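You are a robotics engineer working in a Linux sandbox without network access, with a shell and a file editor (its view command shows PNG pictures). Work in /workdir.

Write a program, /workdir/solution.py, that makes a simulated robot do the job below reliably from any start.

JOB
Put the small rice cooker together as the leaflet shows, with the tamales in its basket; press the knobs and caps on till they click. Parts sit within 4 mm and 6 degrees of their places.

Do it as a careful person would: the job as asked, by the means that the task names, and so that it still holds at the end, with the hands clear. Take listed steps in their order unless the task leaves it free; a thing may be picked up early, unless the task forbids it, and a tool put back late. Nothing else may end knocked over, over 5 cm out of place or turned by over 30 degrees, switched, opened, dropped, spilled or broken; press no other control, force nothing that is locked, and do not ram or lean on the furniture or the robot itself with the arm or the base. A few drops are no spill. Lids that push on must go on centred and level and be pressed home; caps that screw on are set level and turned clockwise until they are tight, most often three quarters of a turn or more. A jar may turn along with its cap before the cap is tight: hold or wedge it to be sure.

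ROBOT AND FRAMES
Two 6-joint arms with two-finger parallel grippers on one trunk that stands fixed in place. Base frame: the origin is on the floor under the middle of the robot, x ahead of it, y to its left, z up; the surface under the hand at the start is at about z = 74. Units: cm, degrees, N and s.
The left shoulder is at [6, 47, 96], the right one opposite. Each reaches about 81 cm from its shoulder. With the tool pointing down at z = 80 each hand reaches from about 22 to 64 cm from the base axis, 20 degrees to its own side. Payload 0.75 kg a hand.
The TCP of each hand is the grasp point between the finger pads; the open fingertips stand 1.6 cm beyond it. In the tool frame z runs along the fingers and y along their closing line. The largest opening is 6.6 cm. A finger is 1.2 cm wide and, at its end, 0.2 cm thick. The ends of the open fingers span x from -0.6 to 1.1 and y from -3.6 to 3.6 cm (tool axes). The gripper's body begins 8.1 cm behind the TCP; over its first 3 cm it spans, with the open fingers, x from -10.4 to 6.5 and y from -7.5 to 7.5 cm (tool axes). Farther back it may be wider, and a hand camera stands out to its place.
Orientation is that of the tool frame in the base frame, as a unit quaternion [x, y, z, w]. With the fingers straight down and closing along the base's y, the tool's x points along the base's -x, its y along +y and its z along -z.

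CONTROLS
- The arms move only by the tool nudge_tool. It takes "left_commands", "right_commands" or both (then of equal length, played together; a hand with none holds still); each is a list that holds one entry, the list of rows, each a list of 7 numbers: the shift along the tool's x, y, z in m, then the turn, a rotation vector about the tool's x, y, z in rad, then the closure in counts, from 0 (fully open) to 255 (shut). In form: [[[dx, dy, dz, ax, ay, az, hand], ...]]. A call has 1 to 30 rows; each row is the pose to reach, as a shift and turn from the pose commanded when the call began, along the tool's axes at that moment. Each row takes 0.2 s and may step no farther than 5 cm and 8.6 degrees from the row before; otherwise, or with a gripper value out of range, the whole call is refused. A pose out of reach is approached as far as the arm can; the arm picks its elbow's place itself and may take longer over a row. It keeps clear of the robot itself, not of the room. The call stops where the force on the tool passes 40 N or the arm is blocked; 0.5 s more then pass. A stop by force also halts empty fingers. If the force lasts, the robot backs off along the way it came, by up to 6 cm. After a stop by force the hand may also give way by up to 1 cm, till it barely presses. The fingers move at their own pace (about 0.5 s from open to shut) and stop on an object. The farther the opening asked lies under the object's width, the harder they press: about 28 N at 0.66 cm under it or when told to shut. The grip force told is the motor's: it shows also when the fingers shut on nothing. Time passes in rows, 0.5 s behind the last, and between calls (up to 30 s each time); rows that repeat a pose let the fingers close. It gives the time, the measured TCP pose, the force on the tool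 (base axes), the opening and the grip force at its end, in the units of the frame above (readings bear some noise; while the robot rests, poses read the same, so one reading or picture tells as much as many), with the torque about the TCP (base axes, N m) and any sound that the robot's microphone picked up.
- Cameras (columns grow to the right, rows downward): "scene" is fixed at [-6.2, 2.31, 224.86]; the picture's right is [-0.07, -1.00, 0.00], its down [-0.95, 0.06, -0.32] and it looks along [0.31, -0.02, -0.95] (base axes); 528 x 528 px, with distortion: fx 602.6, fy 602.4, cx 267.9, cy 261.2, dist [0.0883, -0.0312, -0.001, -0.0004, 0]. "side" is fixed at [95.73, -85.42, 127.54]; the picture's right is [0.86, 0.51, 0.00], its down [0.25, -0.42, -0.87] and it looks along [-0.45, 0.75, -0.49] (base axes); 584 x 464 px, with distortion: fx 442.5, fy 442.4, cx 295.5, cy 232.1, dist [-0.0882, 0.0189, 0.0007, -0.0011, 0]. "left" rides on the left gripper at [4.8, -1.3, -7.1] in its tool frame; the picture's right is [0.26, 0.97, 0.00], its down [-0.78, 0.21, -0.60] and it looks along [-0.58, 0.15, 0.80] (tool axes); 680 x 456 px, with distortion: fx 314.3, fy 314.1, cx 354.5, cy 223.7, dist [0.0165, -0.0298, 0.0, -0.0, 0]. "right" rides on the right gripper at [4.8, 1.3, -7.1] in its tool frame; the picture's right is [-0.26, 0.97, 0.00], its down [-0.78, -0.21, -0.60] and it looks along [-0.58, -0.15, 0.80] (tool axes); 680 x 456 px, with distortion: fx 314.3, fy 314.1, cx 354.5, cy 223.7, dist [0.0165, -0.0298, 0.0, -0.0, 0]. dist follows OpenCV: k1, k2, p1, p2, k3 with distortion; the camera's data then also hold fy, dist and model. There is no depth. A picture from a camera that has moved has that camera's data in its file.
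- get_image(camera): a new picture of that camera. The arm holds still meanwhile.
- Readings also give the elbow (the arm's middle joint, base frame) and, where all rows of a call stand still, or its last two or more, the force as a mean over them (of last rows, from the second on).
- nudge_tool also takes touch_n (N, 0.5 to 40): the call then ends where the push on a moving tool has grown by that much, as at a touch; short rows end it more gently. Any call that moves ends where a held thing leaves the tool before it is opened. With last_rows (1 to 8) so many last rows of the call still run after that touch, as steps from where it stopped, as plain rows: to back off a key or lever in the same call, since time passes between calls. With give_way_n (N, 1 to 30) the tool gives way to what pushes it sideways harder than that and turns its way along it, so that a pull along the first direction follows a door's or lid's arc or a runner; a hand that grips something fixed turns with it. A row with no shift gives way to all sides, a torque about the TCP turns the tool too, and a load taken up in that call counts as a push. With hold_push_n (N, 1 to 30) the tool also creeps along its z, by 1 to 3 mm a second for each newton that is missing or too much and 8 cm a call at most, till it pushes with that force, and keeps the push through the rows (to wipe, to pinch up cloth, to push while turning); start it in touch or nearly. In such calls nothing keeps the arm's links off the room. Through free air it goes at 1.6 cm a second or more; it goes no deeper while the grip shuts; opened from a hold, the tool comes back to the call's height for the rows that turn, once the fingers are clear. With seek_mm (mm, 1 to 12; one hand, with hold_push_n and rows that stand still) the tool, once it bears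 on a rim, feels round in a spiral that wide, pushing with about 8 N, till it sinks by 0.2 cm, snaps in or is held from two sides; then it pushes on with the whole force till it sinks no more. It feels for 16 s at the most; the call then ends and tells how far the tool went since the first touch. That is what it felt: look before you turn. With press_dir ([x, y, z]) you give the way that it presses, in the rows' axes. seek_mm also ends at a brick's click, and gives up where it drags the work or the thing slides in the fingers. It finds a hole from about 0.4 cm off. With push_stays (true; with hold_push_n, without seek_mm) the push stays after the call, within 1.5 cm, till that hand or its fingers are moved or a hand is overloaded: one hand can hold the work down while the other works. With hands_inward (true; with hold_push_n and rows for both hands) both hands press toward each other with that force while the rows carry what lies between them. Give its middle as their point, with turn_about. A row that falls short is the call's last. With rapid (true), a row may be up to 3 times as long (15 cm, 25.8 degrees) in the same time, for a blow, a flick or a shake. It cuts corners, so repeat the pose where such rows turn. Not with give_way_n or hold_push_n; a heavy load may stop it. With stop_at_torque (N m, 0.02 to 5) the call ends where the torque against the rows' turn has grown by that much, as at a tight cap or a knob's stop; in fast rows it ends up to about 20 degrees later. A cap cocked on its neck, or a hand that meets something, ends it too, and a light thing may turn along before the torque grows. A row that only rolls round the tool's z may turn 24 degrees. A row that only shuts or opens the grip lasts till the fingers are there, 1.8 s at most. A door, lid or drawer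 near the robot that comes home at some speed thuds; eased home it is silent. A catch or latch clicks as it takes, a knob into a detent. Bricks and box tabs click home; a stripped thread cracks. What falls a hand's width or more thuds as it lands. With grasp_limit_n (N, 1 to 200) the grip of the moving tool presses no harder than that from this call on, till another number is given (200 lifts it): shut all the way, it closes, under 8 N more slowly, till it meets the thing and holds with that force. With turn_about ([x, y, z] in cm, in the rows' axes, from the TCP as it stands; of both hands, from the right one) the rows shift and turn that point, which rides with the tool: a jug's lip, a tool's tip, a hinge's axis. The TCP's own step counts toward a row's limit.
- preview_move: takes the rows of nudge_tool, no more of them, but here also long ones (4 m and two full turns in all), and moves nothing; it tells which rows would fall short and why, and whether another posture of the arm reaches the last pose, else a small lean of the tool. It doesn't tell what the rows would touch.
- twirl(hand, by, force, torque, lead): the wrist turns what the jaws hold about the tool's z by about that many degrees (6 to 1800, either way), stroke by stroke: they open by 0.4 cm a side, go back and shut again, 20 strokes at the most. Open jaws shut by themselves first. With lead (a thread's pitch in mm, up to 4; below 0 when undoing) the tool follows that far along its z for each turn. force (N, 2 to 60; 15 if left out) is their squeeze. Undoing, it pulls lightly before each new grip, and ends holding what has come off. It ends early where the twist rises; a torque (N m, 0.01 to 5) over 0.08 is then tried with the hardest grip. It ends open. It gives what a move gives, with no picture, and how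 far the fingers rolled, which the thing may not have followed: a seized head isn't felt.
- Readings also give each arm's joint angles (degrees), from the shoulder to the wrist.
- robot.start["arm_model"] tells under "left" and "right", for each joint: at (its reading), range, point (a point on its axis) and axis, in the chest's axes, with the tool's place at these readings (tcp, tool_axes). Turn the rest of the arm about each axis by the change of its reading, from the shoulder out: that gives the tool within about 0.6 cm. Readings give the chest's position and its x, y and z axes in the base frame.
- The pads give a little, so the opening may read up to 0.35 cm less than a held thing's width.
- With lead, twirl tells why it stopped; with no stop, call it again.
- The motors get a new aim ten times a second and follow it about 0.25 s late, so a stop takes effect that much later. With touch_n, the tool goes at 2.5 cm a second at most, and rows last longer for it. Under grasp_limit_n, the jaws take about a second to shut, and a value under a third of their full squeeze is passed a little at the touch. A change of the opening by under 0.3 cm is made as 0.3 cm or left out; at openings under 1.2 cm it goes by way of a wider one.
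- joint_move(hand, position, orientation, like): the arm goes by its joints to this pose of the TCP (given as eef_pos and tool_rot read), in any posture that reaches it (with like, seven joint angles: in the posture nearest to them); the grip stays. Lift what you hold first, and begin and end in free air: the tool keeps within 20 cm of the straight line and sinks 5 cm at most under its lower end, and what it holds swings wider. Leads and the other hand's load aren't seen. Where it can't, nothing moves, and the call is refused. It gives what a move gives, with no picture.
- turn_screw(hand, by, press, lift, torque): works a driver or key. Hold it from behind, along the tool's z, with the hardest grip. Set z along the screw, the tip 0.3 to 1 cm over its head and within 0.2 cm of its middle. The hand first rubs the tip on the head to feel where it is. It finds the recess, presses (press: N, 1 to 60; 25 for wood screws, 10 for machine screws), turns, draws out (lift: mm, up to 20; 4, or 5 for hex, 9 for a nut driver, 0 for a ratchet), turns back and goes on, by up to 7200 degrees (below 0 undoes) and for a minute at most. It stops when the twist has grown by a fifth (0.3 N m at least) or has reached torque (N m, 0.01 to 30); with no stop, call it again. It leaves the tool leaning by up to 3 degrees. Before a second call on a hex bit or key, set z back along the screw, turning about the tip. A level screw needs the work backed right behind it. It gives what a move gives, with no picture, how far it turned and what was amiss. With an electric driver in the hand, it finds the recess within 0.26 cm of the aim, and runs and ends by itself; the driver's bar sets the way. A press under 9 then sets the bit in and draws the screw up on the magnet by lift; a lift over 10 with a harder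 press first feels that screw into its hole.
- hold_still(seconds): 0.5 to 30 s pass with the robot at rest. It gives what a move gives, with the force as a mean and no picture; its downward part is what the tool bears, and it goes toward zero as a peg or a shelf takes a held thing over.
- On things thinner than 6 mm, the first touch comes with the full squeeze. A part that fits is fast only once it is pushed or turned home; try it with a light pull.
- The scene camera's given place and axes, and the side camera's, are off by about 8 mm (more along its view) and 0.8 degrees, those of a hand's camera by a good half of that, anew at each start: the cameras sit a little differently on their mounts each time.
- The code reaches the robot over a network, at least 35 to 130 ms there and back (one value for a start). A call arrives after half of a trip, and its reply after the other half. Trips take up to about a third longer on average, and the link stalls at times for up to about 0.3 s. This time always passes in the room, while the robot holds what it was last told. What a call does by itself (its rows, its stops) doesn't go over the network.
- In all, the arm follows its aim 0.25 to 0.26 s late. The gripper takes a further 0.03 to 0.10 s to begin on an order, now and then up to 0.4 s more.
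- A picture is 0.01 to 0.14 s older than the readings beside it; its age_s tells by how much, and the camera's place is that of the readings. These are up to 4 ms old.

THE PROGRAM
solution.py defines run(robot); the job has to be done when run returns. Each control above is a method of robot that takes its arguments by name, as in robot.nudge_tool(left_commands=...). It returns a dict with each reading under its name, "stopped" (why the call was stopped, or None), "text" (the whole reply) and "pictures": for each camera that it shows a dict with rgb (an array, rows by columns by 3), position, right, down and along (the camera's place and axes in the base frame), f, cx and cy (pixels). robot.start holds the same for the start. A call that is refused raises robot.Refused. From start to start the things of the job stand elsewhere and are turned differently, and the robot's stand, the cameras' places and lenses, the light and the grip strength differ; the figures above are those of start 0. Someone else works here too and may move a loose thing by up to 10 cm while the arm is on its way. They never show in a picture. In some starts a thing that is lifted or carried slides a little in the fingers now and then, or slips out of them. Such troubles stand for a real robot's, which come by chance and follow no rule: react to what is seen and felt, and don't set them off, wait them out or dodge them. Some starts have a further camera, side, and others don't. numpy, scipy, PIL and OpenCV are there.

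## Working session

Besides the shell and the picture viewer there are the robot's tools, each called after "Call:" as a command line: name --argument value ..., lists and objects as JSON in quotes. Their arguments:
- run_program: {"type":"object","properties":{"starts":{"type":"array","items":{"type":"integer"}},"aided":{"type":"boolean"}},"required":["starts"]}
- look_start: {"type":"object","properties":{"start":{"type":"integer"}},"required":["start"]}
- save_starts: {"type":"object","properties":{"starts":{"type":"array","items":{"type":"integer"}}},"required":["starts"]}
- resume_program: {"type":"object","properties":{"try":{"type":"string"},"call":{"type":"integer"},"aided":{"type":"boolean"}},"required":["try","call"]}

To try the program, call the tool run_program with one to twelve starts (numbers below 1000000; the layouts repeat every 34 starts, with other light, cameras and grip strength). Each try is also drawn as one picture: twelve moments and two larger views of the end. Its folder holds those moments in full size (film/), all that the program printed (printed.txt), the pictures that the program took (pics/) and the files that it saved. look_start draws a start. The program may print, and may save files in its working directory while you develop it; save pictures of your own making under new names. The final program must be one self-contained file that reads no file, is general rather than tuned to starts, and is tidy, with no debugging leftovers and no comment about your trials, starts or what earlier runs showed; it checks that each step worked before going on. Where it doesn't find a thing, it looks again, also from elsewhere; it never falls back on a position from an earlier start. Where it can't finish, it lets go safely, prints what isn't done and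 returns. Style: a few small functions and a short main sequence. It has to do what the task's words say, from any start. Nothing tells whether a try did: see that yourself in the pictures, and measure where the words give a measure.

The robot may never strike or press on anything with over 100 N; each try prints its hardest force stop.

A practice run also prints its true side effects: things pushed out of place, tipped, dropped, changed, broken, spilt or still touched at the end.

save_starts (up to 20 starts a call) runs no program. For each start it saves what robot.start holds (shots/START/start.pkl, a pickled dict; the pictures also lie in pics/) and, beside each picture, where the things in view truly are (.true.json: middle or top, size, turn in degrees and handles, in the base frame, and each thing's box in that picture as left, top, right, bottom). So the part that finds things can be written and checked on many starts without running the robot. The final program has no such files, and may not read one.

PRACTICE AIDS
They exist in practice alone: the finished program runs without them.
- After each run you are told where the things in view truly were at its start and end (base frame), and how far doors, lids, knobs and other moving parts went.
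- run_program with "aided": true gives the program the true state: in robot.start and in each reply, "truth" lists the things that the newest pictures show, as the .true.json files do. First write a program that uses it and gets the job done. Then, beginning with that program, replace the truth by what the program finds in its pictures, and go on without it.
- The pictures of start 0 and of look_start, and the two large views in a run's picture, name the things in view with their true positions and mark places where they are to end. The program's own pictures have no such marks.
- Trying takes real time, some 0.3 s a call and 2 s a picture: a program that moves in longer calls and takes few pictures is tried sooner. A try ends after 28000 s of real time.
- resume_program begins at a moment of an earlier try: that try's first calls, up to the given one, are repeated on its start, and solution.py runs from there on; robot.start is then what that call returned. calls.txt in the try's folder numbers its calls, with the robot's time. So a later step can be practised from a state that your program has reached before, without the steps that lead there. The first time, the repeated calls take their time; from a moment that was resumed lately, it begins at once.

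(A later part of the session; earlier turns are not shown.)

```bash
cd /workdir; cat src/e_arm.py src/g_plan.py
```

```text
# ---------------------------------------------------------------- arms

UPPER_ARM, FOREARM, HAND = 30.59, 30.0, 20.0
JOINT_AXES = (EZ, EY, EY, EZ, EY, EZ)
JOINT_RANGE = np.array([[-170, -85, 12, -171, 12, -171], [170, 81, 162, 171, 124, 171]])
STIFFNESS = np.array([160, 240, 300, 55, 110, 50])  # N m per rad
WIDEST = 6.59
PAD = np.array([0.35, 0, 1.0])


def links(q):
    """The frames of the six joints and of the tool, relative to the shoulder, for stacks of joint angles."""
    frames = [np.eye(4)]
    for i, (axis, length) in enumerate(zip(JOINT_AXES, (0, 0, UPPER_ARM, FOREARM, 0, 0))):
        frames.append(frames[-1] @ frame(length * EZ, turn(axis, q[..., i])))
    return frames[1:] + [frames[-1] @ frame(HAND * EZ)]


def joint_angles(tool):
    """The elbow-up joint angles for stacks of tool poses relative to the shoulder; NaN beyond reach."""
    wrist = tool[..., :3, 3] - HAND * tool[..., :3, 2]
    span = np.linalg.norm(wrist, axis=-1)
    span = np.where((span < UPPER_ARM + FOREARM) & (span > 5), span, np.nan)
    lift = np.degrees(np.arccos((UPPER_ARM ** 2 + span ** 2 - FOREARM ** 2) / (2 * UPPER_ARM * span)))
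    elbow = np.degrees(np.arccos((span ** 2 - UPPER_ARM ** 2 - FOREARM ** 2) / (2 * UPPER_ARM * FOREARM)))
    waist, shoulder = heading(wrist), angle(wrist, EZ) - lift
    hand = turn(EY, -shoulder - elbow) @ turn(EZ, -waist) @ tool[..., :3, :3]
    return np.stack([waist, shoulder, elbow, heading(hand[..., 2]), angle(hand[..., 2], EZ),
                     heading(hand[..., 2, :] * [-1, 1, 1])], -1)


def pointing(azimuth, tilt, roll=0.0):
    """A tool rotation whose fingers lean from straight down toward the azimuth, the camera beneath them."""
    return turn(EZ, azimuth) @ turn(EY, np.subtract(180, tilt)) @ turn(EZ, roll)


def lead(q, drift):
    """How far the command has to lead each joint against its sag, and its friction in the way it drifts."""
    out = UPPER_ARM * np.sin(np.radians(q[1])) + FOREARM * np.sin(np.radians(q[1] + q[2]))
    sag = np.array([0, 0.044 * out - 0.7, 0.45, 0, 0.3, 0])
    friction = np.array([0.14, 0.023 * out, 0.35, 0.25, 0.25, 0.2])
    return friction * drift - sag


def hand_balls(opening, side):
    """Rows of x, y, z and radius that cover the hand in the tool frame, with some room round its bulky parts."""
    balls = [(5.5, -1.45 * side, -7.8, 1.75), (4.3, -side, -10.2, 2)] + [(0, 0, z, 3.8) for z in (-12.5, -15, -18)]
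    balls += [(x, y, -9, 1.8) for x in (-0.7, 0.7) for y in np.linspace(-6.4, 6.4, 7)]
    balls += [(x, y, z, 2.2) for x in (-9, -6.5) for y in (-1, 1) for z in (-11, -13)]
    for finger in (1, -1):
        balls += [(x, finger * (opening / 2 + 1.5), z, 1.25) for x in (-1.4, 1.4) for z in (-4.6, -6.6)]
        for up in (0.1, 0.7, 1.5, 2.4, 3.5, 4.8):
            radius = 0.1 + 0.167 * up
            balls += [(x, finger * (opening / 2 + 0.1 + 0.263 * up), 1.64 - up, radius + 0.04 * up)
                      for x in (radius - 0.12 - 0.355 * up, 0.88 + 0.204 * up - radius)]
    return np.array(balls)


class Joints(Node):
    """The way from shoulder to tool; its unknowns are the offsets of the joints' readings."""

    def __init__(self, parent):
        self.parent, self.read, self.offsets = parent, np.zeros(6), np.zeros(6)

    @property
    def local(self):
        return links(self.read + self.offsets)[-1]

    def motions(self):
        *joints, tool = links(self.read + self.offsets)
        axes = [joint[:3, :3] @ axis for joint, axis in zip(joints, JOINT_AXES)]
        return np.array([np.r_[np.cross(a, tool[:3, 3] - joint[:3, 3]), a] for joint, a in zip(joints, axes)]).T

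    def correct(self, step):
        self.offsets = self.offsets + np.degrees(step)


class Arm:
    """One arm with its hand and camera. Poses are true ones; joint angles are as the motors read them."""

    def __init__(self, robot, belief, name):
        self.robot, self.belief, self.name, self.side = robot, belief, name, 1 if name == "left" else -1
        self.shoulder = frame(np.add(robot.start["chest position"], (6, 47 * self.side, 0)))
        self.base = belief.doubt(Node(self.shoulder), spread(0.9, (0.25, 0.25, 0.01)))
        self.joints = belief.doubt(Joints(self.base), np.radians([1.2, 1.2, 1.5, 3, 3, 3]))
        self.tool = belief.doubt(Node(np.eye(4), self.joints), spread(0.1, 0.25))
        self.pinch = belief.doubt(Node(frame(PAD), self.tool), spread(0.1, 1))
        self.drift, self.bias, self.grip, self.reply = np.zeros(6), np.zeros(6), 0, robot.start
        self.partner, self.held, self.grasp, self.clicked, self.snags = None, None, None, False, 0
        self.joints.read = self.arrived = joint_angles(inv(self.shoulder) @ self.read_pose())
        mount = inv(self.read_pose()) @ camera_pose(robot.start["pictures"][name])
        self.camera = belief.doubt(Node(mount, self.tool), spread(0.5, 0.3))

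    def reading(self, what):
        return self.reply[f"{self.name}_{what}"]

    def read_pose(self):
        return frame(self.reading("eef_pos"), Rotation.from_quat(self.reading("tool_rot")).as_matrix())

    @property
    def q(self):
        return self.joints.read

    def stand(self, q):
        """Takes note of new joint angles; the small error that the arm's model leaves fades as it moves."""
        keep = np.exp(-np.abs(q - self.q) @ [1, 1, 1, 0.4, 0.4, 0.3] / 60)
        self.joints.read = q
        self.tool.local = twisted(np.eye(4), keep * twist_between(np.eye(4), self.tool.local))
        self.belief.doubt(self.tool, spread(0.1, 0.25) * np.sqrt(1.01 - keep ** 2), keep)

    def solve(self, poses):
        return joint_angles(inv(self.base.pose) @ poses @ inv(self.tool.local)) - self.joints.offsets

    def pose_at(self, q):
        return self.base.pose @ links(q + self.joints.offsets)[-1] @ self.tool.local

    def balls(self, q, opening):
        """Centres and radii of balls that cover the arm, for stacks of joint angles."""
        frames, hand = links(q + self.joints.offsets), hand_balls(opening, self.side)
        shoulder, elbow, wrist, tool = (self.base.pose @ frames[i] for i in (1, 2, 4, 6))
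        steps = np.linspace(0, 1, 8)[:, None]
        limbs = [a[..., None, :3, 3] * (1 - steps) + b[..., None, :3, 3] * steps for a, b in ((shoulder, elbow), (elbow, wrist))]
        return np.concatenate([apply(tool @ self.tool.local, hand[:, :3]), *limbs], -2), np.r_[hand[:, 3], [6] * 8, [4.5] * 8]

    def send(self, poses, **options):
        """One call through command poses that are given relative to the present command."""
        rows = [[*(pose[:3, 3] / 100), *Rotation.from_matrix(pose[:3, :3]).as_rotvec(), self.grip] for pose in poses]
        try:
            reply = self.robot.nudge_tool(**{f"{self.name}_commands": [np.array(rows, float).tolist()]}, **options)
        except self.robot.Refused as refusal:
            raise Trouble(f"the {self.name} arm refused: {refusal}") from refusal
        for arm in (self, self.partner):
            arm.reply = reply
            q = joint_angles(inv(arm.shoulder) @ arm.read_pose())
            if not np.isnan(q).any():
                arm.stand(q)
        self.arrived = self.q
        self.clicked |= any(sound in str(self.reply.get("heard")) for sound in ("snap", "click"))
        if self.reply.get("heard"):  # DBG
            note("heard", self.reply["heard"])  # DBG
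        if self.reply["stopped"]:
            self.drift, self.bias = np.zeros(6), np.zeros(6)
            raise Trouble(f"the {self.name} arm was stopped: {self.reply['stopped']}")

    def command(self, commands, pace):
        """Moves the command through these joint angles, the first being the present ones."""
        poses = links(evenly(np.array(commands), pace))[-1]
        for first in range(0, len(poses) - 1, 29):
            part = inv(poses[first]) @ poses[first + 1:first + 30]
            self.send([*part, part[-1]])

    def go(self, path, pace=1.0):
        """Goes through the joint angles of the path, leading each joint by its friction."""
        commands = [self.arrived + lead(self.arrived, self.drift)]
        for before, q in zip([self.q, *path], path):
            self.drift = np.clip(self.drift + (q - before) / 0.04, -1, 1)
            commands += [before + lead(before, self.drift), q + lead(q, self.drift)]
        self.command(commands, pace)

    def push(self, force):
        """Bends the soft joints so that the pads press straight down with this force on what bears them."""
        motions = self.joints.motions()
        lever = motions[:3] + np.cross(motions[3:].T, self.joints.local[:3, :3] @ PAD).T
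        before, self.bias = self.bias, np.degrees(-force * lever[2] / 100 / STIFFNESS)
        self.command([self.q + before, self.q + self.bias], 0.35)

    def line(self, goal):
        """The joint angles along a straight way to a pose."""
        start = self.tool.pose
        twist = twist_between(start, goal)
        count = int(np.linalg.norm(twist * [1, 1, 1, 15, 15, 15])) + 1
        path = self.solve(np.array([twisted(start, twist * (i + 1) / count) for i in range(count)]))
        if not np.all((path > JOINT_RANGE[0] - 4) & (path < JOINT_RANGE[1] + 3)):
            raise Trouble(f"the {self.name} arm cannot reach there")
        return path

    def move(self, goal, pace=0.35):
        self.go(self.line(goal), pace)

    def lag(self, goal):
        """From where the pads would be at the goal to where they are."""
        return apply(self.tool.pose, PAD) - apply(goal, PAD)

    def set_fingers(self, opening, **options):
        self.grip = float(np.clip(255 * (1 - opening / WIDEST), 0, 255))
        for _ in range(3):
            with contextlib.suppress(Trouble):
                return self.send([np.eye(4)] * 2, **options)

    @property
    def opening(self):
        return self.reading("opening")


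def evenly(path, pace):
    """Joint angles along the path, a row apart, with a soft start and end."""
    path = np.concatenate([np.linspace(a, b, 6, endpoint=False) for a, b in zip(path, path[1:])] + [path[-1:]])
    poses = links(path)[-1]
    shift = np.linalg.norm(np.diff(poses[:, :3, 3], axis=0), axis=1)
    swing = Rotation.from_matrix((inv(poses[:-1]) @ poses[1:])[:, :3, :3]).magnitude()
    way = np.r_[0, np.cumsum(np.maximum(shift / 4.0, np.degrees(swing) / 7.5) / pace + 1e-9)]
    speed = np.convolve(np.ones(int(way[-1]) + 1), np.ones(1 if way[-1] < 1 else 3))
    marks = np.r_[0, np.cumsum(speed)] / speed.sum() * way[-1]
    return np.stack([np.interp(marks, way, joint) for joint in path.T], 1)
# ---------------------------------------------------------------- planning

BACK_OFF = 5.0
ROUND = np.arange(0, 360, 10)

# Where the pads can take a part: points with their azimuths and costs, the width, and how much wider the fingers let go.
Hold = namedtuple("Hold", "points azimuths costs width room")
Move = namedtuple("Move", "cost arm grasp target final")


def round_hold(height, radius, offsets=(0,)):
    points = np.vstack([turn(EZ, ROUND) @ (offset, 0, height) for offset in offsets])
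    return Hold(points, np.tile(ROUND, len(offsets)), 1.5 * np.hypot(*points.T[:2]), 2 * radius, 1.6)


def wall_hold(height, radius, thickness):
    points = turn(EZ, ROUND) @ (radius, 0, height)
    return Hold(np.vstack([points, points]), np.r_[ROUND + 90, ROUND - 90], np.zeros(2 * len(ROUND)), thickness, 2.2)


def length_hold(height, width):
    along = np.tile((0, -1, 1, -2, 2), 2)
    return Hold(along[:, None] * EX + height * EZ, np.repeat([0, 180], 5), 0.05 * along ** 2, width, 0.7)


HOLDS = {
    "timer knob": round_hold(1.45, 1.35), "button cap": round_hold(1.38, 1.05), "vent cap": round_hold(1.4, 1.45),
    "lid knob": round_hold(1.4, 1.9), "float valve": round_hold(2.35, 0.79), "drip cup": round_hold(4.35, 2.29),
    "paddle holder": round_hold(5.6, 1.99), "paddle": round_hold(8.0, 0.9, (0, 0.3, -0.3)),
    "inner lid": round_hold(2.6, 0.8), "outer lid": round_hold(3.55, 1.7), "tamale": length_hold(1.7, 2.7),
    "pot": wall_hold(8.5, 7.4, 0.2), "basket": wall_hold(3.7, 8.245, 0.25), "body": wall_hold(9.8, 8.52, 1.4),
}


@functools.cache
def grasps(name):
    """All tool poses, in the part's frame, in which it can be held, and how little each is liked."""
    hold, tilts = HOLDS[name], np.arange(-175, 180, 5)[:, None]
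    poses = frame(hold.points, pointing(hold.azimuths, tilts)) @ frame(-PAD)
    return poses.reshape(-1, 4, 4), (np.square((tilts - 20) / 70) + hold.costs).ravel()


def gaps(centres, radii, things, floor=TABLE + 0.4):
    """For stacks of balls: the least distance, up to 3 cm, from the things, the table, the wall and the platform."""
    points, shape = centres.reshape(-1, 3), centres.shape[:-1]
    (x, y, z), radii = points.T, np.broadcast_to(radii, shape).ravel()
    least = np.minimum(np.min([z - floor, 62.5 - y, np.maximum(x - 19.3, z - 83.5)], 0) - radii, 3)
    for thing in things:
        corners, reach = apply(thing.pose, thing.shape.corners), radii[:, None] + 3
        near = np.all((points > corners.min(0) - reach) & (points < corners.max(0) + reach), 1)
        if near.any():
            least[near] = np.minimum(least[near], thing.shape.distance(apply(inv(thing.pose), points[near])) - radii[near])
    return least.reshape(shape).min(-1)


def strain(q):
    """How awkward joint angles are; infinite where they cannot be reached."""
    spare = np.minimum(q - JOINT_RANGE[0], JOINT_RANGE[1] - q)
    cost = np.sum(np.square((1 - spare / (10, 6, 30, 50, 15, 40)).clip(0)), -1) + np.square((3.4 - q[..., 2] / 7).clip(0))
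    return np.where(np.all(spare > 0, -1), cost, np.inf)


def lowest(name, pose):
    return apply(pose, SHAPES[name].corners)[:, 2].min()


def grasp_costs(arm, name, pose, holds, rise, things):
    """For a part at a pose: the cost of each grasp, with room to lift the part and to back off."""
    tools = pose @ holds
    ways = [tools, shifted(tools, rise * EZ), tools @ frame(-2 * EZ), tools @ frame(-BACK_OFF * EZ)]
    cost, least = np.where(tools[:, 2, 2] < -0.2, 0.0, np.inf), np.full(len(tools), 3.0)
    for way in ways:
        ok = np.isfinite(cost)
        cost[ok] = np.maximum(cost[ok], strain(arm.solve(way[ok])))
    floor = min(lowest(name, pose), TABLE + 0.4)
    for way, part in zip(ways, (pose, shifted(pose, rise * EZ), pose, pose)):
        ok = np.isfinite(cost) & (least > 0.1)
        if ok.any():
            centres, radii = arm.balls(arm.solve(way[ok]), HOLDS[name].width + HOLDS[name].room)
            radii -= 0.2 * (radii < 0.3)
            least[ok] = np.minimum(least[ok], gaps(centres, radii, [*things, Thing(name, part)], floor))
    return np.where(least > 0.1, cost + (6 if name == "tamale" else 2) * np.square((1 - least / 0.7).clip(0)), np.inf)


def first_costs(arms, part, lift, things):
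    """For each arm the cost of taking the part up in each grasp; grasps like those that failed cost more."""
    holds, dislike = grasps(part.name)
    return [dislike + grasp_costs(arm, part.name, part.pose, holds, lift, things)
            + sum(1.5 * np.exp(-np.square(angle(holds[:, :3, 2], move.grasp[:3, 2]) / 25))
                  for move in part.failures if move.arm is arm) for arm in arms]


def best_move(arms, name, holds, first, targets, rise, things):
    """The cheapest way to one of the (pose, cost) targets, given each arm's cost for taking up each grasp."""
    best = Move(np.inf, None, None, None, True)
    for (target, extra), (arm, costs) in itertools.product(sorted(targets, key=lambda t: t[1]), zip(arms, first)):
        ok = np.flatnonzero(costs + extra < best.cost)
        if len(ok):
            total = costs[ok] + extra + grasp_costs(arm, name, target, holds[ok], rise, things)
            if total.min() < best.cost:
                best = Move(total.min(), arm, holds[ok[total.argmin()]], target, True)
    return best


def plan(arms, part, lift, targets, rise, things, rests):
    """The next move for a part: straight to a target or, where that is awkward, to a rest on the table."""
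    (holds, dislike), name = grasps(part.name), part.name
    first = first_costs(arms, part, lift, things)
    best = best_move(arms, name, holds, first, targets, rise, things)
    if best.cost < 3.0 + min(extra for _, extra in targets) or np.isinf(first).all():
        return best
    last = [dislike + np.min([extra + grasp_costs(arm, name, target, holds, rise, things) for target, extra in targets], 0)
            for arm in arms]
    for count, rest in enumerate(rests):
        onward = best_move(arms, name, holds, last, [(rest, 2.0)], 2, things).cost
        if onward < best.cost:
            move = best_move(arms, name, holds, first, [(rest, onward)], 2, things)
            best = move._replace(final=False) if move.cost < best.cost else best
        if best.cost < 2.5 + np.min(first) + np.min(last) + 0.01 * count:
            break
    return best


def route(arm, goal, clearance):
    """Joint angles by which the arm gets to those of the goal clear of everything, or None."""
    ends = np.array([arm.q, goal])
    poses, room, stops = arm.pose_at(ends), clearance(ends), ends

    def spare(q):
        """The clearances at these joint angles, leaving out where it is as tight as at a nearby end of the way."""
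        away, free = np.linalg.norm(arm.pose_at(q)[:, None, :3, 3] - poses[:, :3, 3], axis=2), clearance(q)
        return np.where(free > (room - 0.2 + 0.15 * away).min(1), 3, free)

    @functools.cache
    def margin(i, j):
        count = int(np.abs(stops[i] - stops[j]) @ [1, 1, 0.8, 0.3, 0.4, 0.2] / 1.2) + 2
        return spare(np.linspace(stops[i], stops[j], count)).min()

    for pose in poses:
        inward = unit((arm.shoulder[:3, 3] - pose[:3, 3]) * [1, 1, 0])
        shifts = np.array(list(itertools.product((3, 7, 12, 18, 25), (0, 5, 12), (0, -8, 8))))
        q = arm.solve(shifted(pose, shifts @ [EZ, inward, np.cross(EZ, inward)]))
        stops = np.vstack([stops, q[np.isfinite(strain(q))]])
    for least in (1.8, 1.0, 0.3):
        usable = spare(stops) > least
        lengths = np.where(usable & usable[:, None], np.linalg.norm(stops - stops[:, None], axis=2) + 8, np.inf)
        while (onto := dijkstra(lengths, indices=1, return_predecessors=True)[1])[0] >= 0:
            way = [0]
            while way[-1] != 1:
                way.append(onto[way[-1]])
            tight = next((leg for leg in zip(way, way[1:]) if margin(*sorted(leg)) <= least), None)
            if tight is None:
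                return stops[way[1:]]
            lengths[tight, tight[::-1]] = np.inf
```

```bash
cd /workdir; cat src/f_find.py src/h_cell.py
```

```text
# ---------------------------------------------------------------- finding things

# mean and deviation of lightness, redness and blueness (see View.colours)
WHITE = (0.40, -0.17, 0.23), (0.22, 0.10, 0.10)
GREY = (0.17, -0.16, 0.26), (0.20, 0.09, 0.10)
BLACK = (-1.15, -0.13, 0.28), (0.40, 0.15, 0.20)
GREEN = (-0.45, -0.60, -0.32), (0.45, 0.18, 0.18)
BLUE = (-0.20, -0.50, 0.62), (0.45, 0.17, 0.20)
RED = (-0.60, 0.85, 0.00), (0.45, 0.35, 0.25)
ORANGE = (-0.30, 0.45, -0.55), (0.40, 0.20, 0.25)
MAIZE = (0.08, -0.02, -0.17), (0.32, 0.07, 0.08)
BARE = (-0.10, 0.00, -0.05), (0.60, 0.12, 0.15)

# Half length and half width from above, height, and the least turn after which it looks the same (0: round).
Kind = namedtuple("Kind", "colour length width height period")
KINDS = {
    "body": Kind(WHITE, 9.2, 9.2, 11.5, 360), "basket": Kind(GREEN, 8.3, 8.3, 5.0, 180),
    "pot": Kind(BLACK, 7.5, 7.5, 9.4, 0), "outer lid": Kind(WHITE, 8.9, 8.9, 2.4, 360),
    "inner lid": Kind(GREY, 8.4, 8.4, 1.0, 0), "drip cup": Kind(BLUE, 2.3, 2.3, 4.8, 0),
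    "vent cap": Kind(GREEN, 1.45, 1.45, 1.7, 0), "button cap": Kind(ORANGE, 1.05, 1.05, 1.6, 0),
    "float valve": Kind(RED, 0.8, 0.8, 2.7, 0), "paddle holder": Kind(BLACK, 2.0, 2.0, 6.1, 0),
    "lid knob": Kind(BLACK, 1.9, 1.9, 2.2, 0), "paddle": Kind(GREY, 0.9, 0.9, 17.0, 180),
    "timer knob": Kind(GREY, 1.35, 1.35, 1.8, 0), "tamale": Kind(MAIZE, 3.9, 1.3, 2.2, 180),
    "leaflet": Kind(WHITE, 21, 21, 30, 360),
    "paddle socket": Kind(BLACK, 0.9, 0.9, 3.45, 0), "valve socket": Kind(BLACK, 0.5, 0.5, 1.0, 0),
}
BIG = ("body", "basket", "pot", "outer lid", "inner lid")
TOP_HEAVY = ("paddle", "float valve")
FIXTURES = ("leaflet", "paddle socket", "valve socket")
WHOLE_TABLE = (22, -68), (84, 68)

# A way to rest on the table: the pose over the middle of its footprint, that footprint at some heights,
# the turns that have to be tried, and how likely it is.
Stance = namedtuple("Stance", "pose length width heights yaws odds")


def stances(name):
    kind = KINDS[name]
    if name == "leaflet":
        return [Stance(frame(rotation=turn(EY, 28.6)), 0, 0, [10], np.arange(-15, 16, 5), 1.0)]
    heights = np.arange(kind.height - 0.2, 1.5, -3.5) if name.startswith("paddle") else [kind.height - 0.2]
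    yaws = np.arange(0, kind.period + 1e-3, 4 if name in BIG else 12)
    standing = Stance(np.eye(4), kind.length, kind.width, heights, yaws, 1.0)
    on_side = frame((-kind.height / 2, 0, kind.width), turn(EY, 90) @ turn(EZ, 90))
    lying = Stance(on_side, kind.height / 2, kind.width, [1.5 * kind.width], np.arange(0, 360, 15), 0.9)
    return [standing] if name in (*BIG, *FIXTURES, "tamale") else [standing, lying]


def oblong(stance):
    return stance.length > stance.width + 1


def likeness(colours, name):
    mean, deviation = np.float32(KINDS[name].colour if name in KINDS else BARE)
    return np.exp(-0.5 * np.square((colours - mean) / deviation).sum(-1))


def colour_maps(views, masks, name, grid, heights):
    """For each place of the grid: how much the views see the thing's colour at these heights, and how much they see."""
    sums = 0.0
    for view, mask in zip(views, masks):
        layers = np.float32(np.dstack([mask * likeness(view.colours, name), mask]))
        sharpness = np.minimum(view.focal[0] / np.linalg.norm(grid - view.pose[:3, 3], axis=2) / 8, 1) ** 2
        for height in heights:
            pixels = view.project(grid + height * EZ)
            sums += sample(layers, pixels) * (sharpness * view.shows(pixels) / len(heights) / len(views))[..., None]
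    return np.float32(sums)


def contrast(maps, stance, yaw, cell, wall):
    """How much more of the colour lies on the footprint than just round it, wherever it is laid."""
    reach = int((max(stance.length, stance.width) + 1.5) / cell)
    x, y = (np.dstack(np.mgrid[-reach:reach + 1, -reach:reach + 1][::-1] * cell) @ turn(EZ, yaw)[:2, :2]).transpose(2, 0, 1)
    outside = np.hypot((np.abs(x) - abs(stance.length - stance.width)).clip(0), y) - stance.width
    inner, outer = (cv2.filter2D(maps, -1, np.float32(zone / zone.sum()))
                    for zone in ((outside < 0) & (outside > -wall), (outside > 0.3) & (outside < 1.4)))
    return inner[..., 0] / (inner[..., 1] + 0.02) - 0.8 * outer[..., 0] / (outer[..., 1] + 0.005)


def coloured_places(name, stance, views, masks, area):
    """The places whose colours look most like the thing."""
    cell = 0.6 if name in BIG else 0.35
    grid = table_grid(cell, *area)
    maps = colour_maps(views, masks, name, grid, stance.heights)
    yaws = np.arange(0, 180, 10 if oblong(stance) else 180)
    scores = np.array([contrast(maps, stance, yaw, cell, 1.5 if name == "body" else 99) for yaw in yaws])
    best = scores.max(0)
    for _ in range(3 if name in BIG else 10):
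        spot = np.unravel_index(best.argmax(), best.shape)
        if best[spot] > max(0.03, 0.25 * scores.max()):
            for reverse in (0, 180) if oblong(stance) and stance.odds < 1 else (0,):
                yield upright(grid[spot], yaws[scores[:, spot[0], spot[1]].argmax()] + reverse)
        best[np.linalg.norm(grid - grid[spot], axis=2) < max(3, stance.length)] = 0


class Guess:
    """A thing put on trial at some place, with the views that show that place best."""

    def __init__(self, name, stance, place, views, others):
        self.stance, self.anchor, self.large = stance, Node(place), name in BIG or name == "leaflet"
        self.thing, middle = Thing(name, stance.pose, self.anchor), place[:3, 3] + EZ * stance.heights[0] / 2
        self.views = sorted((view for view in views if view.shows(view.project(middle))),
                            key=lambda view: np.linalg.norm(view.pose[:3, 3] - middle) / view.focal[0])[:5]
        self.others = [other for other in others if np.linalg.norm(other.pose[:3, 3] - middle) < 25]
        self.score = self.slide(3.5 if self.large else 2.1, 21)

    def slide(self, reach, count):
        """Moves along the table to where the edges fit best, and tells how much speaks for that place."""
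        steps = np.linspace(-reach, reach, count)
        slides = np.dstack([*np.meshgrid(steps, steps), np.zeros((count, count))]).reshape(-1, 3)
        score = np.zeros(len(slides))
        for view in self.views:
            points, pixels, normals, weight = (column[::2] for column in view.outline(self.thing, self.others))
            if len(points):
                rates = np.stack([view.project(points + d) - pixels for d in np.eye(3)], 1)
                coarse = self.large and np.abs(rates[0]).max() > 5
                score += weight @ (view.edginess(pixels[:, None] + slides @ rates, normals, coarse)[0] - 0.2)
        score = cv2.GaussianBlur(score.reshape(count, count), (0, 0), 0.7)
        self.anchor.local = shifted(self.anchor.local, slides[score.argmax()])
        return score.max()

    def settle(self, reaches):
        belief = Belief()
        belief.doubt(self.anchor, spread((0.6, 0.6, 0.2), looseness(self.thing.name) / (1 if len(self.views) > 1 else 3)))
        seen = self.views, [self.thing], self.others
        belief.fit(*seen, reaches, 0.0 if self.large else belief.grope(*seen))

    def refine(self):
        self.settle((7, 4) if self.large else (4,))
        place, turns = self.anchor.local, []
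        for yaw in [0] if oblong(self.stance) or self.thing.name == "leaflet" else self.stance.yaws:
            self.anchor.local = place @ upright((0, 0, 0), yaw)
            turns.append((self.slide(0, 1) if self.large else self.slide(1, 11), self.anchor.local))
        self.anchor.local = max(turns, key=lambda option: option[0])[1]
        self.settle((5, 3, 2))
        middle = apply(self.thing.pose, [[0, 0, min(KINDS[self.thing.name].height / 2, 3)]])
        apart = all(other.shape.distance(apply(inv(other.pose), middle))[0] > 0 for other in self.others)
        seen = self.views, self.thing, self.others
        self.score = apart * self.stance.odds * agreement(*seen) - max(0.25 - tint(*seen), 0)
        return self


def agreement(views, thing, others):
    """The share of the thing's outline that lies on edges, over the views; little outline counts for less."""
    shares, amounts = np.array([view.support(thing, others) for view in views] + [(0, 8)]).T
    return shares @ amounts / amounts.sum()


def tint(views, thing, others):
    """How much of the thing's colour lies just inside its outline."""
    inside = []
    for view in views:
        points, pixels, normals, weight = view.outline(thing, others)
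        depth = np.maximum(0.4 * view.focal[0] / np.linalg.norm(points - view.pose[:3, 3], axis=1), 2.5)
        if np.any(weight == 1):
            inside.extend(likeness(sample(view.colours, (pixels - depth[:, None] * normals)[weight == 1]), thing.name))
    return np.mean(inside) if inside else 0.0


def looseness(name):
    """How far a thing may tilt (degrees) where it lies on the edge of a mat, and how far it may be turned."""
    return np.array([1, 1, 0]) * min(6, 9 / KINDS[name].length) + [0, 0, 10]


def find(name, views, others, area=WHOLE_TABLE, everywhere=False):
    """The best guess for a thing that is none of the others, and its score. Goes by colour, or tries everywhere."""
    masks = [view.without([apply(other.pose, hull) for other in others for hull in other.shape.hulls()], 2)
             for view in views]
    best, score = None, 0.0
    for stance in stances(name):
        if everywhere:
            spots = table_grid(7 if name in BIG or name == "leaflet" else 4, *area).reshape(-1, 3)
            places = [upright(spot, yaw) for spot in spots for yaw in (stance.yaws if name == "leaflet" else [0])]
        else:
            places = coloured_places(name, stance, views, masks, area)
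        guesses = sorted((Guess(name, stance, place, views, others) for place in places), key=lambda guess: -guess.score)
        for guess in guesses[:4]:
            if guess.views and score < 0.52 and guess.refine().score > score:
                best, score = Thing(name, guess.thing.pose), guess.score
        if score >= 0.52 or everywhere:
            break
    return best, score


def find_mats(views, things):
    """A map, in cm, of where no bare wood is; what the things hide is taken to be like its surroundings."""
    masks = [view.without([apply(t.pose, hull) for t in things for hull in t.shape.hulls()], 2) for view in views]
    maps = colour_maps(views, masks, "table", table_grid(1), [0])
    maps /= maps[..., 1:] + 0.005
    maps = cv2.GaussianBlur(maps, (0, 0), 0.7) + 0.05 * cv2.GaussianBlur(maps, (0, 0), 5)
    return maps[..., 0] < 0.35 * maps[..., 1]
# ---------------------------------------------------------------- the robot at its table

# Spots for the left hand (mirrored for the right): x, y, z, azimuth and tilt.
REST, TUCKED = (22, 28, 106, -45, 0), (7, 19, 104, -88, 0)
TOUR = ((34, 20, 102, -45, 10), (20, 16, 102, -20, 0), (38, 6, 103, -10, 15), (45, 22, 104, -85, 15),
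        (52, 42, 102, -40, 0), (36, 48, 101, -80, 10), (22, 46, 101, 0, 0))
SURE, FAIR, FAINT = 0.4, 0.3, 0.22


def spot(arm, x, y, z, azimuth, tilt):
    return joint_angles(inv(arm.shoulder) @ frame((x, y * arm.side, z), pointing(azimuth * arm.side, tilt)))


def visit(arm, place):
    """Goes straight to a spot high over the table."""
    for _ in range(3):
        with contextlib.suppress(Trouble):
            return arm.go([spot(arm, *place)])


class Cell:
    """The two arms, the things on the table and the belief that ties them together."""

    def __init__(self, robot):
        self.robot, self.belief, self.things, self.lost = robot, Belief(), [], set()
        self.mats = self.bounds = None
        self.arms = [Arm(robot, self.belief, name) for name in ("left", "right")]
        self.arms[0].partner, self.arms[1].partner = self.arms[::-1]
        self.overhead = self.belief.doubt(Node(camera_pose(robot.start["pictures"]["scene"])), spread(1, 0.8))

    def named(self, name):
        return [thing for thing in self.things if thing.name == name]

    def others(self, thing):
        return [other for other in self.things if other is not thing]

    def clearance(self, arm, q):
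        """For stacks of joint angles: how far the arm and its load keep from everything."""
        centres, radii = arm.balls(q, arm.opening)
        if arm.held:
            points, sizes = arm.held.shape.skin
            points = apply(arm.pose_at(q) @ inv(arm.tool.pose) @ arm.held.pose, points)
            centres, radii = np.concatenate([centres, points], 1), np.r_[radii, sizes]
        partner, sizes = arm.partner.balls(arm.partner.q, WIDEST)
        apart = np.linalg.norm(centres[:, :, None] - partner[sizes > 1.5], axis=3) - sizes[sizes > 1.5] - radii[:, None]
        return np.minimum(gaps(centres, radii, self.others(arm.held)), apart.min((1, 2)) - 3)

    def travel(self, arm, goal):
        """Takes the arm to these joint angles, round whatever is in the way."""
        if not np.isfinite(goal).all():
            raise Trouble(f"the {arm.name} arm cannot reach there")
        if np.abs(goal - arm.q).max() > 2:
            way = route(arm, goal, functools.partial(self.clearance, arm))
            if way is None:
                raise Trouble(f"the {arm.name} arm has no clear way")
            for stop in way:
                arm.go([stop])

    def withdraw(self, arm):
        self.travel(arm, spot(arm, *REST))

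    def picture(self, arm=None):
        name = arm.name if arm else "scene"
        return self.robot.get_image(camera=name)["pictures"][name]

    def align(self, arm, pictures):
        """Fits the camera's mount to the fingers, which stand out dark and sharp in the mean of its pictures."""
        mean = np.float32(np.mean([picture["rgb"] for picture in pictures], 0))
        view = View({**pictures[0], "rgb": mean}, arm.camera)
        fingers = Thing("fingers", np.eye(4), arm.tool, finger_edges(arm.opening))
        points, _, normals, _ = view.outline(fingers, [])
        shifts, steps = 0.1 * np.mgrid[-12:13, -12:13, -18:19].reshape(3, -1).T, []
        for batch in np.array_split(shifts @ arm.tool.pose[:3, :3].T, 25):
            pixels = view.project(points - batch[:, None])
            steps.extend(np.abs(sample(mean, pixels + 3 * normals) - sample(mean, pixels - 3 * normals)).sum((1, 2)))
        arm.camera.local = shifted(arm.camera.local, shifts[np.argmax(steps)])
        for _ in range(4):
            self.belief.fit([view], [fingers], [], (4, 2))

    def view(self, arm=None, picture=None):
        """A picture, a new one if none is given, from a hand or from overhead, less the arms."""
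        view = View(picture or self.picture(arm), arm.camera if arm else self.overhead)
        for seen in self.arms:
            if seen is arm:
                view.free = view.without([apply(arm.tool.pose, hull) for hull in finger_hulls(arm.opening)], 5)
            else:
                view.cover(*seen.balls(seen.q, seen.opening))
        return view

    def register(self, view):
        """Corrects the arm's model from one picture of known things, however far off it still is."""
        belief, things, before, outcomes = self.belief, self.things, self.belief.save(), []
        belief.follow([view])
        amounts = {thing: view.outline(thing, things)[3].sum() for thing in things if thing.name in BIG}
        seen = sorted((thing for thing in amounts if amounts[thing] > 30), key=lambda thing: -amounts[thing])
        for first in range(len(seen)):
            for thing in seen[first:] + seen[:first]:
                belief.lock(view, thing, things)
            belief.fit([view], seen, things, (10, 6, 3, 2))
            shares, sizes = np.array([view.support(thing, things) for thing in seen]).T
            outcomes.append((shares @ sizes / (sizes.sum() + 8), belief.save()))
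            belief.restore(before)
            if outcomes[-1][0] > 0.55:
                break
        share, state = max(outcomes, key=lambda outcome: outcome[0], default=(0, before))
        belief.restore(state if share > 0.42 else before)
        belief.follow([view])
        return share > 0.42

    def discover(self, name, views, least, slack=0.3, **where):
        """Adds the thing to the known ones if the views show it."""
        thing, score = find(name, views, self.things, **where)
        note("find", name, round(score, 2))  # DBG
        if score > least:
            self.things.append(thing)
            self.put(thing, thing.pose, slack)
        return score > least

    def put(self, thing, pose, slack=0.3):
        """Takes the thing to rest on the table in about this pose; a small one that seems level is level."""
        tilt = looseness(thing.name)[0] / 2 if pose[2, 2] > 0.7 else 7
        if tilt > 1.9 and pose[2, 2] > np.cos(np.radians(4.5)):
            pose, tilt = upright(pose[:3, 3], heading(pose[:3, 0])), 0.5
        thing.parent, thing.local = None, pose
        self.attach(thing, None, spread((slack, slack, 0.2), (tilt, tilt, 3)))
        self.lost.discard(thing)

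    def survey(self):
        """Calibrates the arms against the big parts on a tour of the table, and finds everything in its pictures."""
        belief, shots = self.belief, []
        for arm in self.arms:
            visit(arm, REST)
            visit(arm, TUCKED)
        overhead = self.view()
        self.discover("leaflet", [overhead], FAIR, 5, area=((64, -36), (86, 50)), everywhere=True)
        for name in BIG:
            self.discover(name, [overhead], SURE, 5)
        belief.fit([overhead], self.things, self.things, (3, 2))
        for arm in self.arms:
            tour = []
            for place in (REST, *TOUR, REST):
                visit(arm, place)
                tour += [(arm.q, self.picture(arm))] if place in TOUR else []
            self.align(arm, [picture for _, picture in tour])
            now = arm.q
            for q, picture in tour:
                arm.stand(q)
                view = self.view(arm, picture)
                shots.append((arm, q, view, self.register(view)))
            arm.stand(now)
        for name in BIG:
            if not self.named(name):
                self.discover(name, [view for *_, view, good in shots if good], SURE)
        for arm, q, view, _ in shots:
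            now = arm.q
            arm.stand(q)
            self.register(view)
            arm.stand(now)
        belief.fit([overhead], self.things, self.things, (3, 2))
        views = [overhead] + [view for *_, view, _ in shots]
        for name in (*KINDS, "tamale", "tamale"):
            if name == "tamale" or name != "leaflet" and not self.named(name):
                self.discover(name, views, FAIR if name in FIXTURES else FAINT)
        self.mats = find_mats(views, self.things)
        taken = np.vstack([apply(thing.pose, thing.shape.corners[thing.shape.corners[:, 2] < 1])[:, :2] for thing in self.things])
        self.bounds = np.array([taken.min(0), taken.max(0)]).clip((24, -58), (72, 58))

    def track(self, views, thing, turns=()):
        """Finds the thing in the views, anywhere within its doubt, or else turned about its axis. Tells how well it fits."""
        belief, before, outcomes = self.belief, self.belief.save(), []
        rolls = thing.name == "paddle"
        free = bool(turns) or thing.pose[2, 2] < 0.7
        for yaw in (0, *(turns or (-14, 14, -28, 28) * rolls)):
            for guides in ([], views, views[::-1][:1]):
                thing.local = thing.local @ upright((0, 0, 0), yaw)
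                if rolls:
                    belief.doubt(thing, [np.r_[0, 0, 0, (0.1 if free or yaw else 0.02) * thing.local[:3, 2]], spread(0.05, 0)], 1)
                for view in guides:
                    belief.lock(view, thing, self.things)
                belief.fit(views, [thing], self.things, (4, 2.5), belief.grope(views, [thing], self.things))
                share = max(agreement([view], thing, self.things) for view in views)
                outcomes.append((agreement(views, thing, self.things) - abs(yaw) / (1000 if free else 180), share, belief.save()))
                belief.restore(before)
                if outcomes[-1][0] > 0.5:
                    break
        note("rolls", np.array([o[0] for o in outcomes])) if len(outcomes) > 3 else 0  # DBG
        _, share, state = max(outcomes, key=lambda outcome: outcome[0])
        belief.restore(state if share > FAINT else before)
        belief.follow(views)
        return share

    def refresh(self, views):
        """Fits everything that the views show near where it is believed to be."""
        for thing in self.things:
            if thing.parent is None:
                self.belief.doubt(thing, spread((0.03, 0.03, 0.005), (0.02, 0.02, 0.1 * (KINDS[thing.name].period > 0))), 1)
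        self.belief.follow(views)
        seen = [thing for thing in self.things
                if thing.name != "leaflet" and max(view.support(thing, self.things, 4)[0] for view in views) > SURE]
        self.belief.fit(views, seen, self.things, (6, 3, 2))

    def attach(self, thing, parent, deviations):
        """From now on the thing moves with this node."""
        thing.local = inv(parent.pose) @ thing.pose if parent else thing.pose
        thing.parent = parent
        self.belief.doubt(thing, deviations * ([1] * 5 + [KINDS[thing.name].period > 0]) + 1e-3)

    def search(self, thing):
        """Finds a thing that is not where it was, from more and more places, which differ from time to time."""
        last, views, known = thing.pose[:3, 3], [], self.others(thing)
        places = TOUR + self.belief.random.uniform(-1, 1, np.shape(TOUR)) * (3, 3, 1, 15, 4) + (0, 0, 1, 0, 4)
        stops = sorted(itertools.product(self.arms, places), key=lambda stop: np.linalg.norm(
            apply(stop[0].pose_at(spot(stop[0], *stop[1])), (-10, 0, 25))[:2] - last[:2]))
        for count, (arm, place) in enumerate(stops, 1):
            with contextlib.suppress(Trouble):
                self.withdraw(arm.partner)
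                if arm.opening < WIDEST - 0.3:
                    self.withdraw(arm)
                    arm.set_fingers(WIDEST)
                self.travel(arm, spot(arm, *place))
                views.append(self.view(arm))
                self.refresh(views[-1:])
            if count in (2, 4, 8, len(stops)) and views:
                area = (np.maximum(last[:2] - 14, WHOLE_TABLE[0]), last[:2] + 14) if count < 8 else WHOLE_TABLE
                found, score = find(thing.name, views, [other for other in known if not other.rides_on(thing)], area)
                note("search", thing.name, count, round(score, 2))  # DBG
                if score > (SURE if count < len(stops) else FAIR):
                    self.things = [*known, thing]
                    return self.put(thing, found.pose)
        raise Trouble(f"the {thing.name} is nowhere to be seen")

    def on_mat(self, points):
        """Which of the points are over a mat."""
        x, y = np.rint(points[..., :2] - WHOLE_TABLE[0]).astype(int).T
        return self.mats[y.clip(0, len(self.mats) - 1), x.clip(0, self.mats.shape[1] - 1)].T

    def rests(self, part, near=(35, 0), ghosts=()):
        """Poses in which the part can be put down on a free place, level unless it is big; its own place first."""
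        others, options = [*self.others(part), *ghosts], []
        for stance in stances(part.name):
            standing = stance.odds == 1
            if standing != (part.pose[2, 2] > 0.7) and standing == (part.name in TOP_HEAVY):
                continue
            margin = min(stance.length, 6) + 0.3
            places = np.vstack([table_grid(2.5, self.bounds[0] + margin, self.bounds[1] - margin).reshape(-1, 3), part.pose[:3, 3]])
            disc = np.vstack([turn(EZ, ROUND) @ EX * share for share in (1, 0.7, 0.35)])
            mat = self.on_mat(places[:, None] + disc * (stance.length + 1.5 * (part.name not in BIG)))
            places[:, 2] = TABLE + 0.4 * mat.any(1)
            room = np.vstack([disc * stance.length + height * EZ for height in (1.5, 7.5)])
            places = places[(gaps(places[:, None] + room, 0.5, others, 0) > 1.5) & (mat.all(1) | ~mat.any(1) | (part.name in BIG))]
            away = np.linalg.norm(places[:, None, :2] - [near, part.pose[:2, 3]], axis=2)
            order = np.where(away[:, 1] < 0.1, 0, away[:, 0])
            yaws = range(0, 360, 60 if standing and not KINDS[part.name].period else 30)
            options += [(order[i], [upright(places[i], yaw) @ stance.pose for yaw in yaws]) for i in np.argsort(order)[:50]]
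        return [pose for _, poses in sorted(options, key=lambda option: option[0]) for pose in poses]
```

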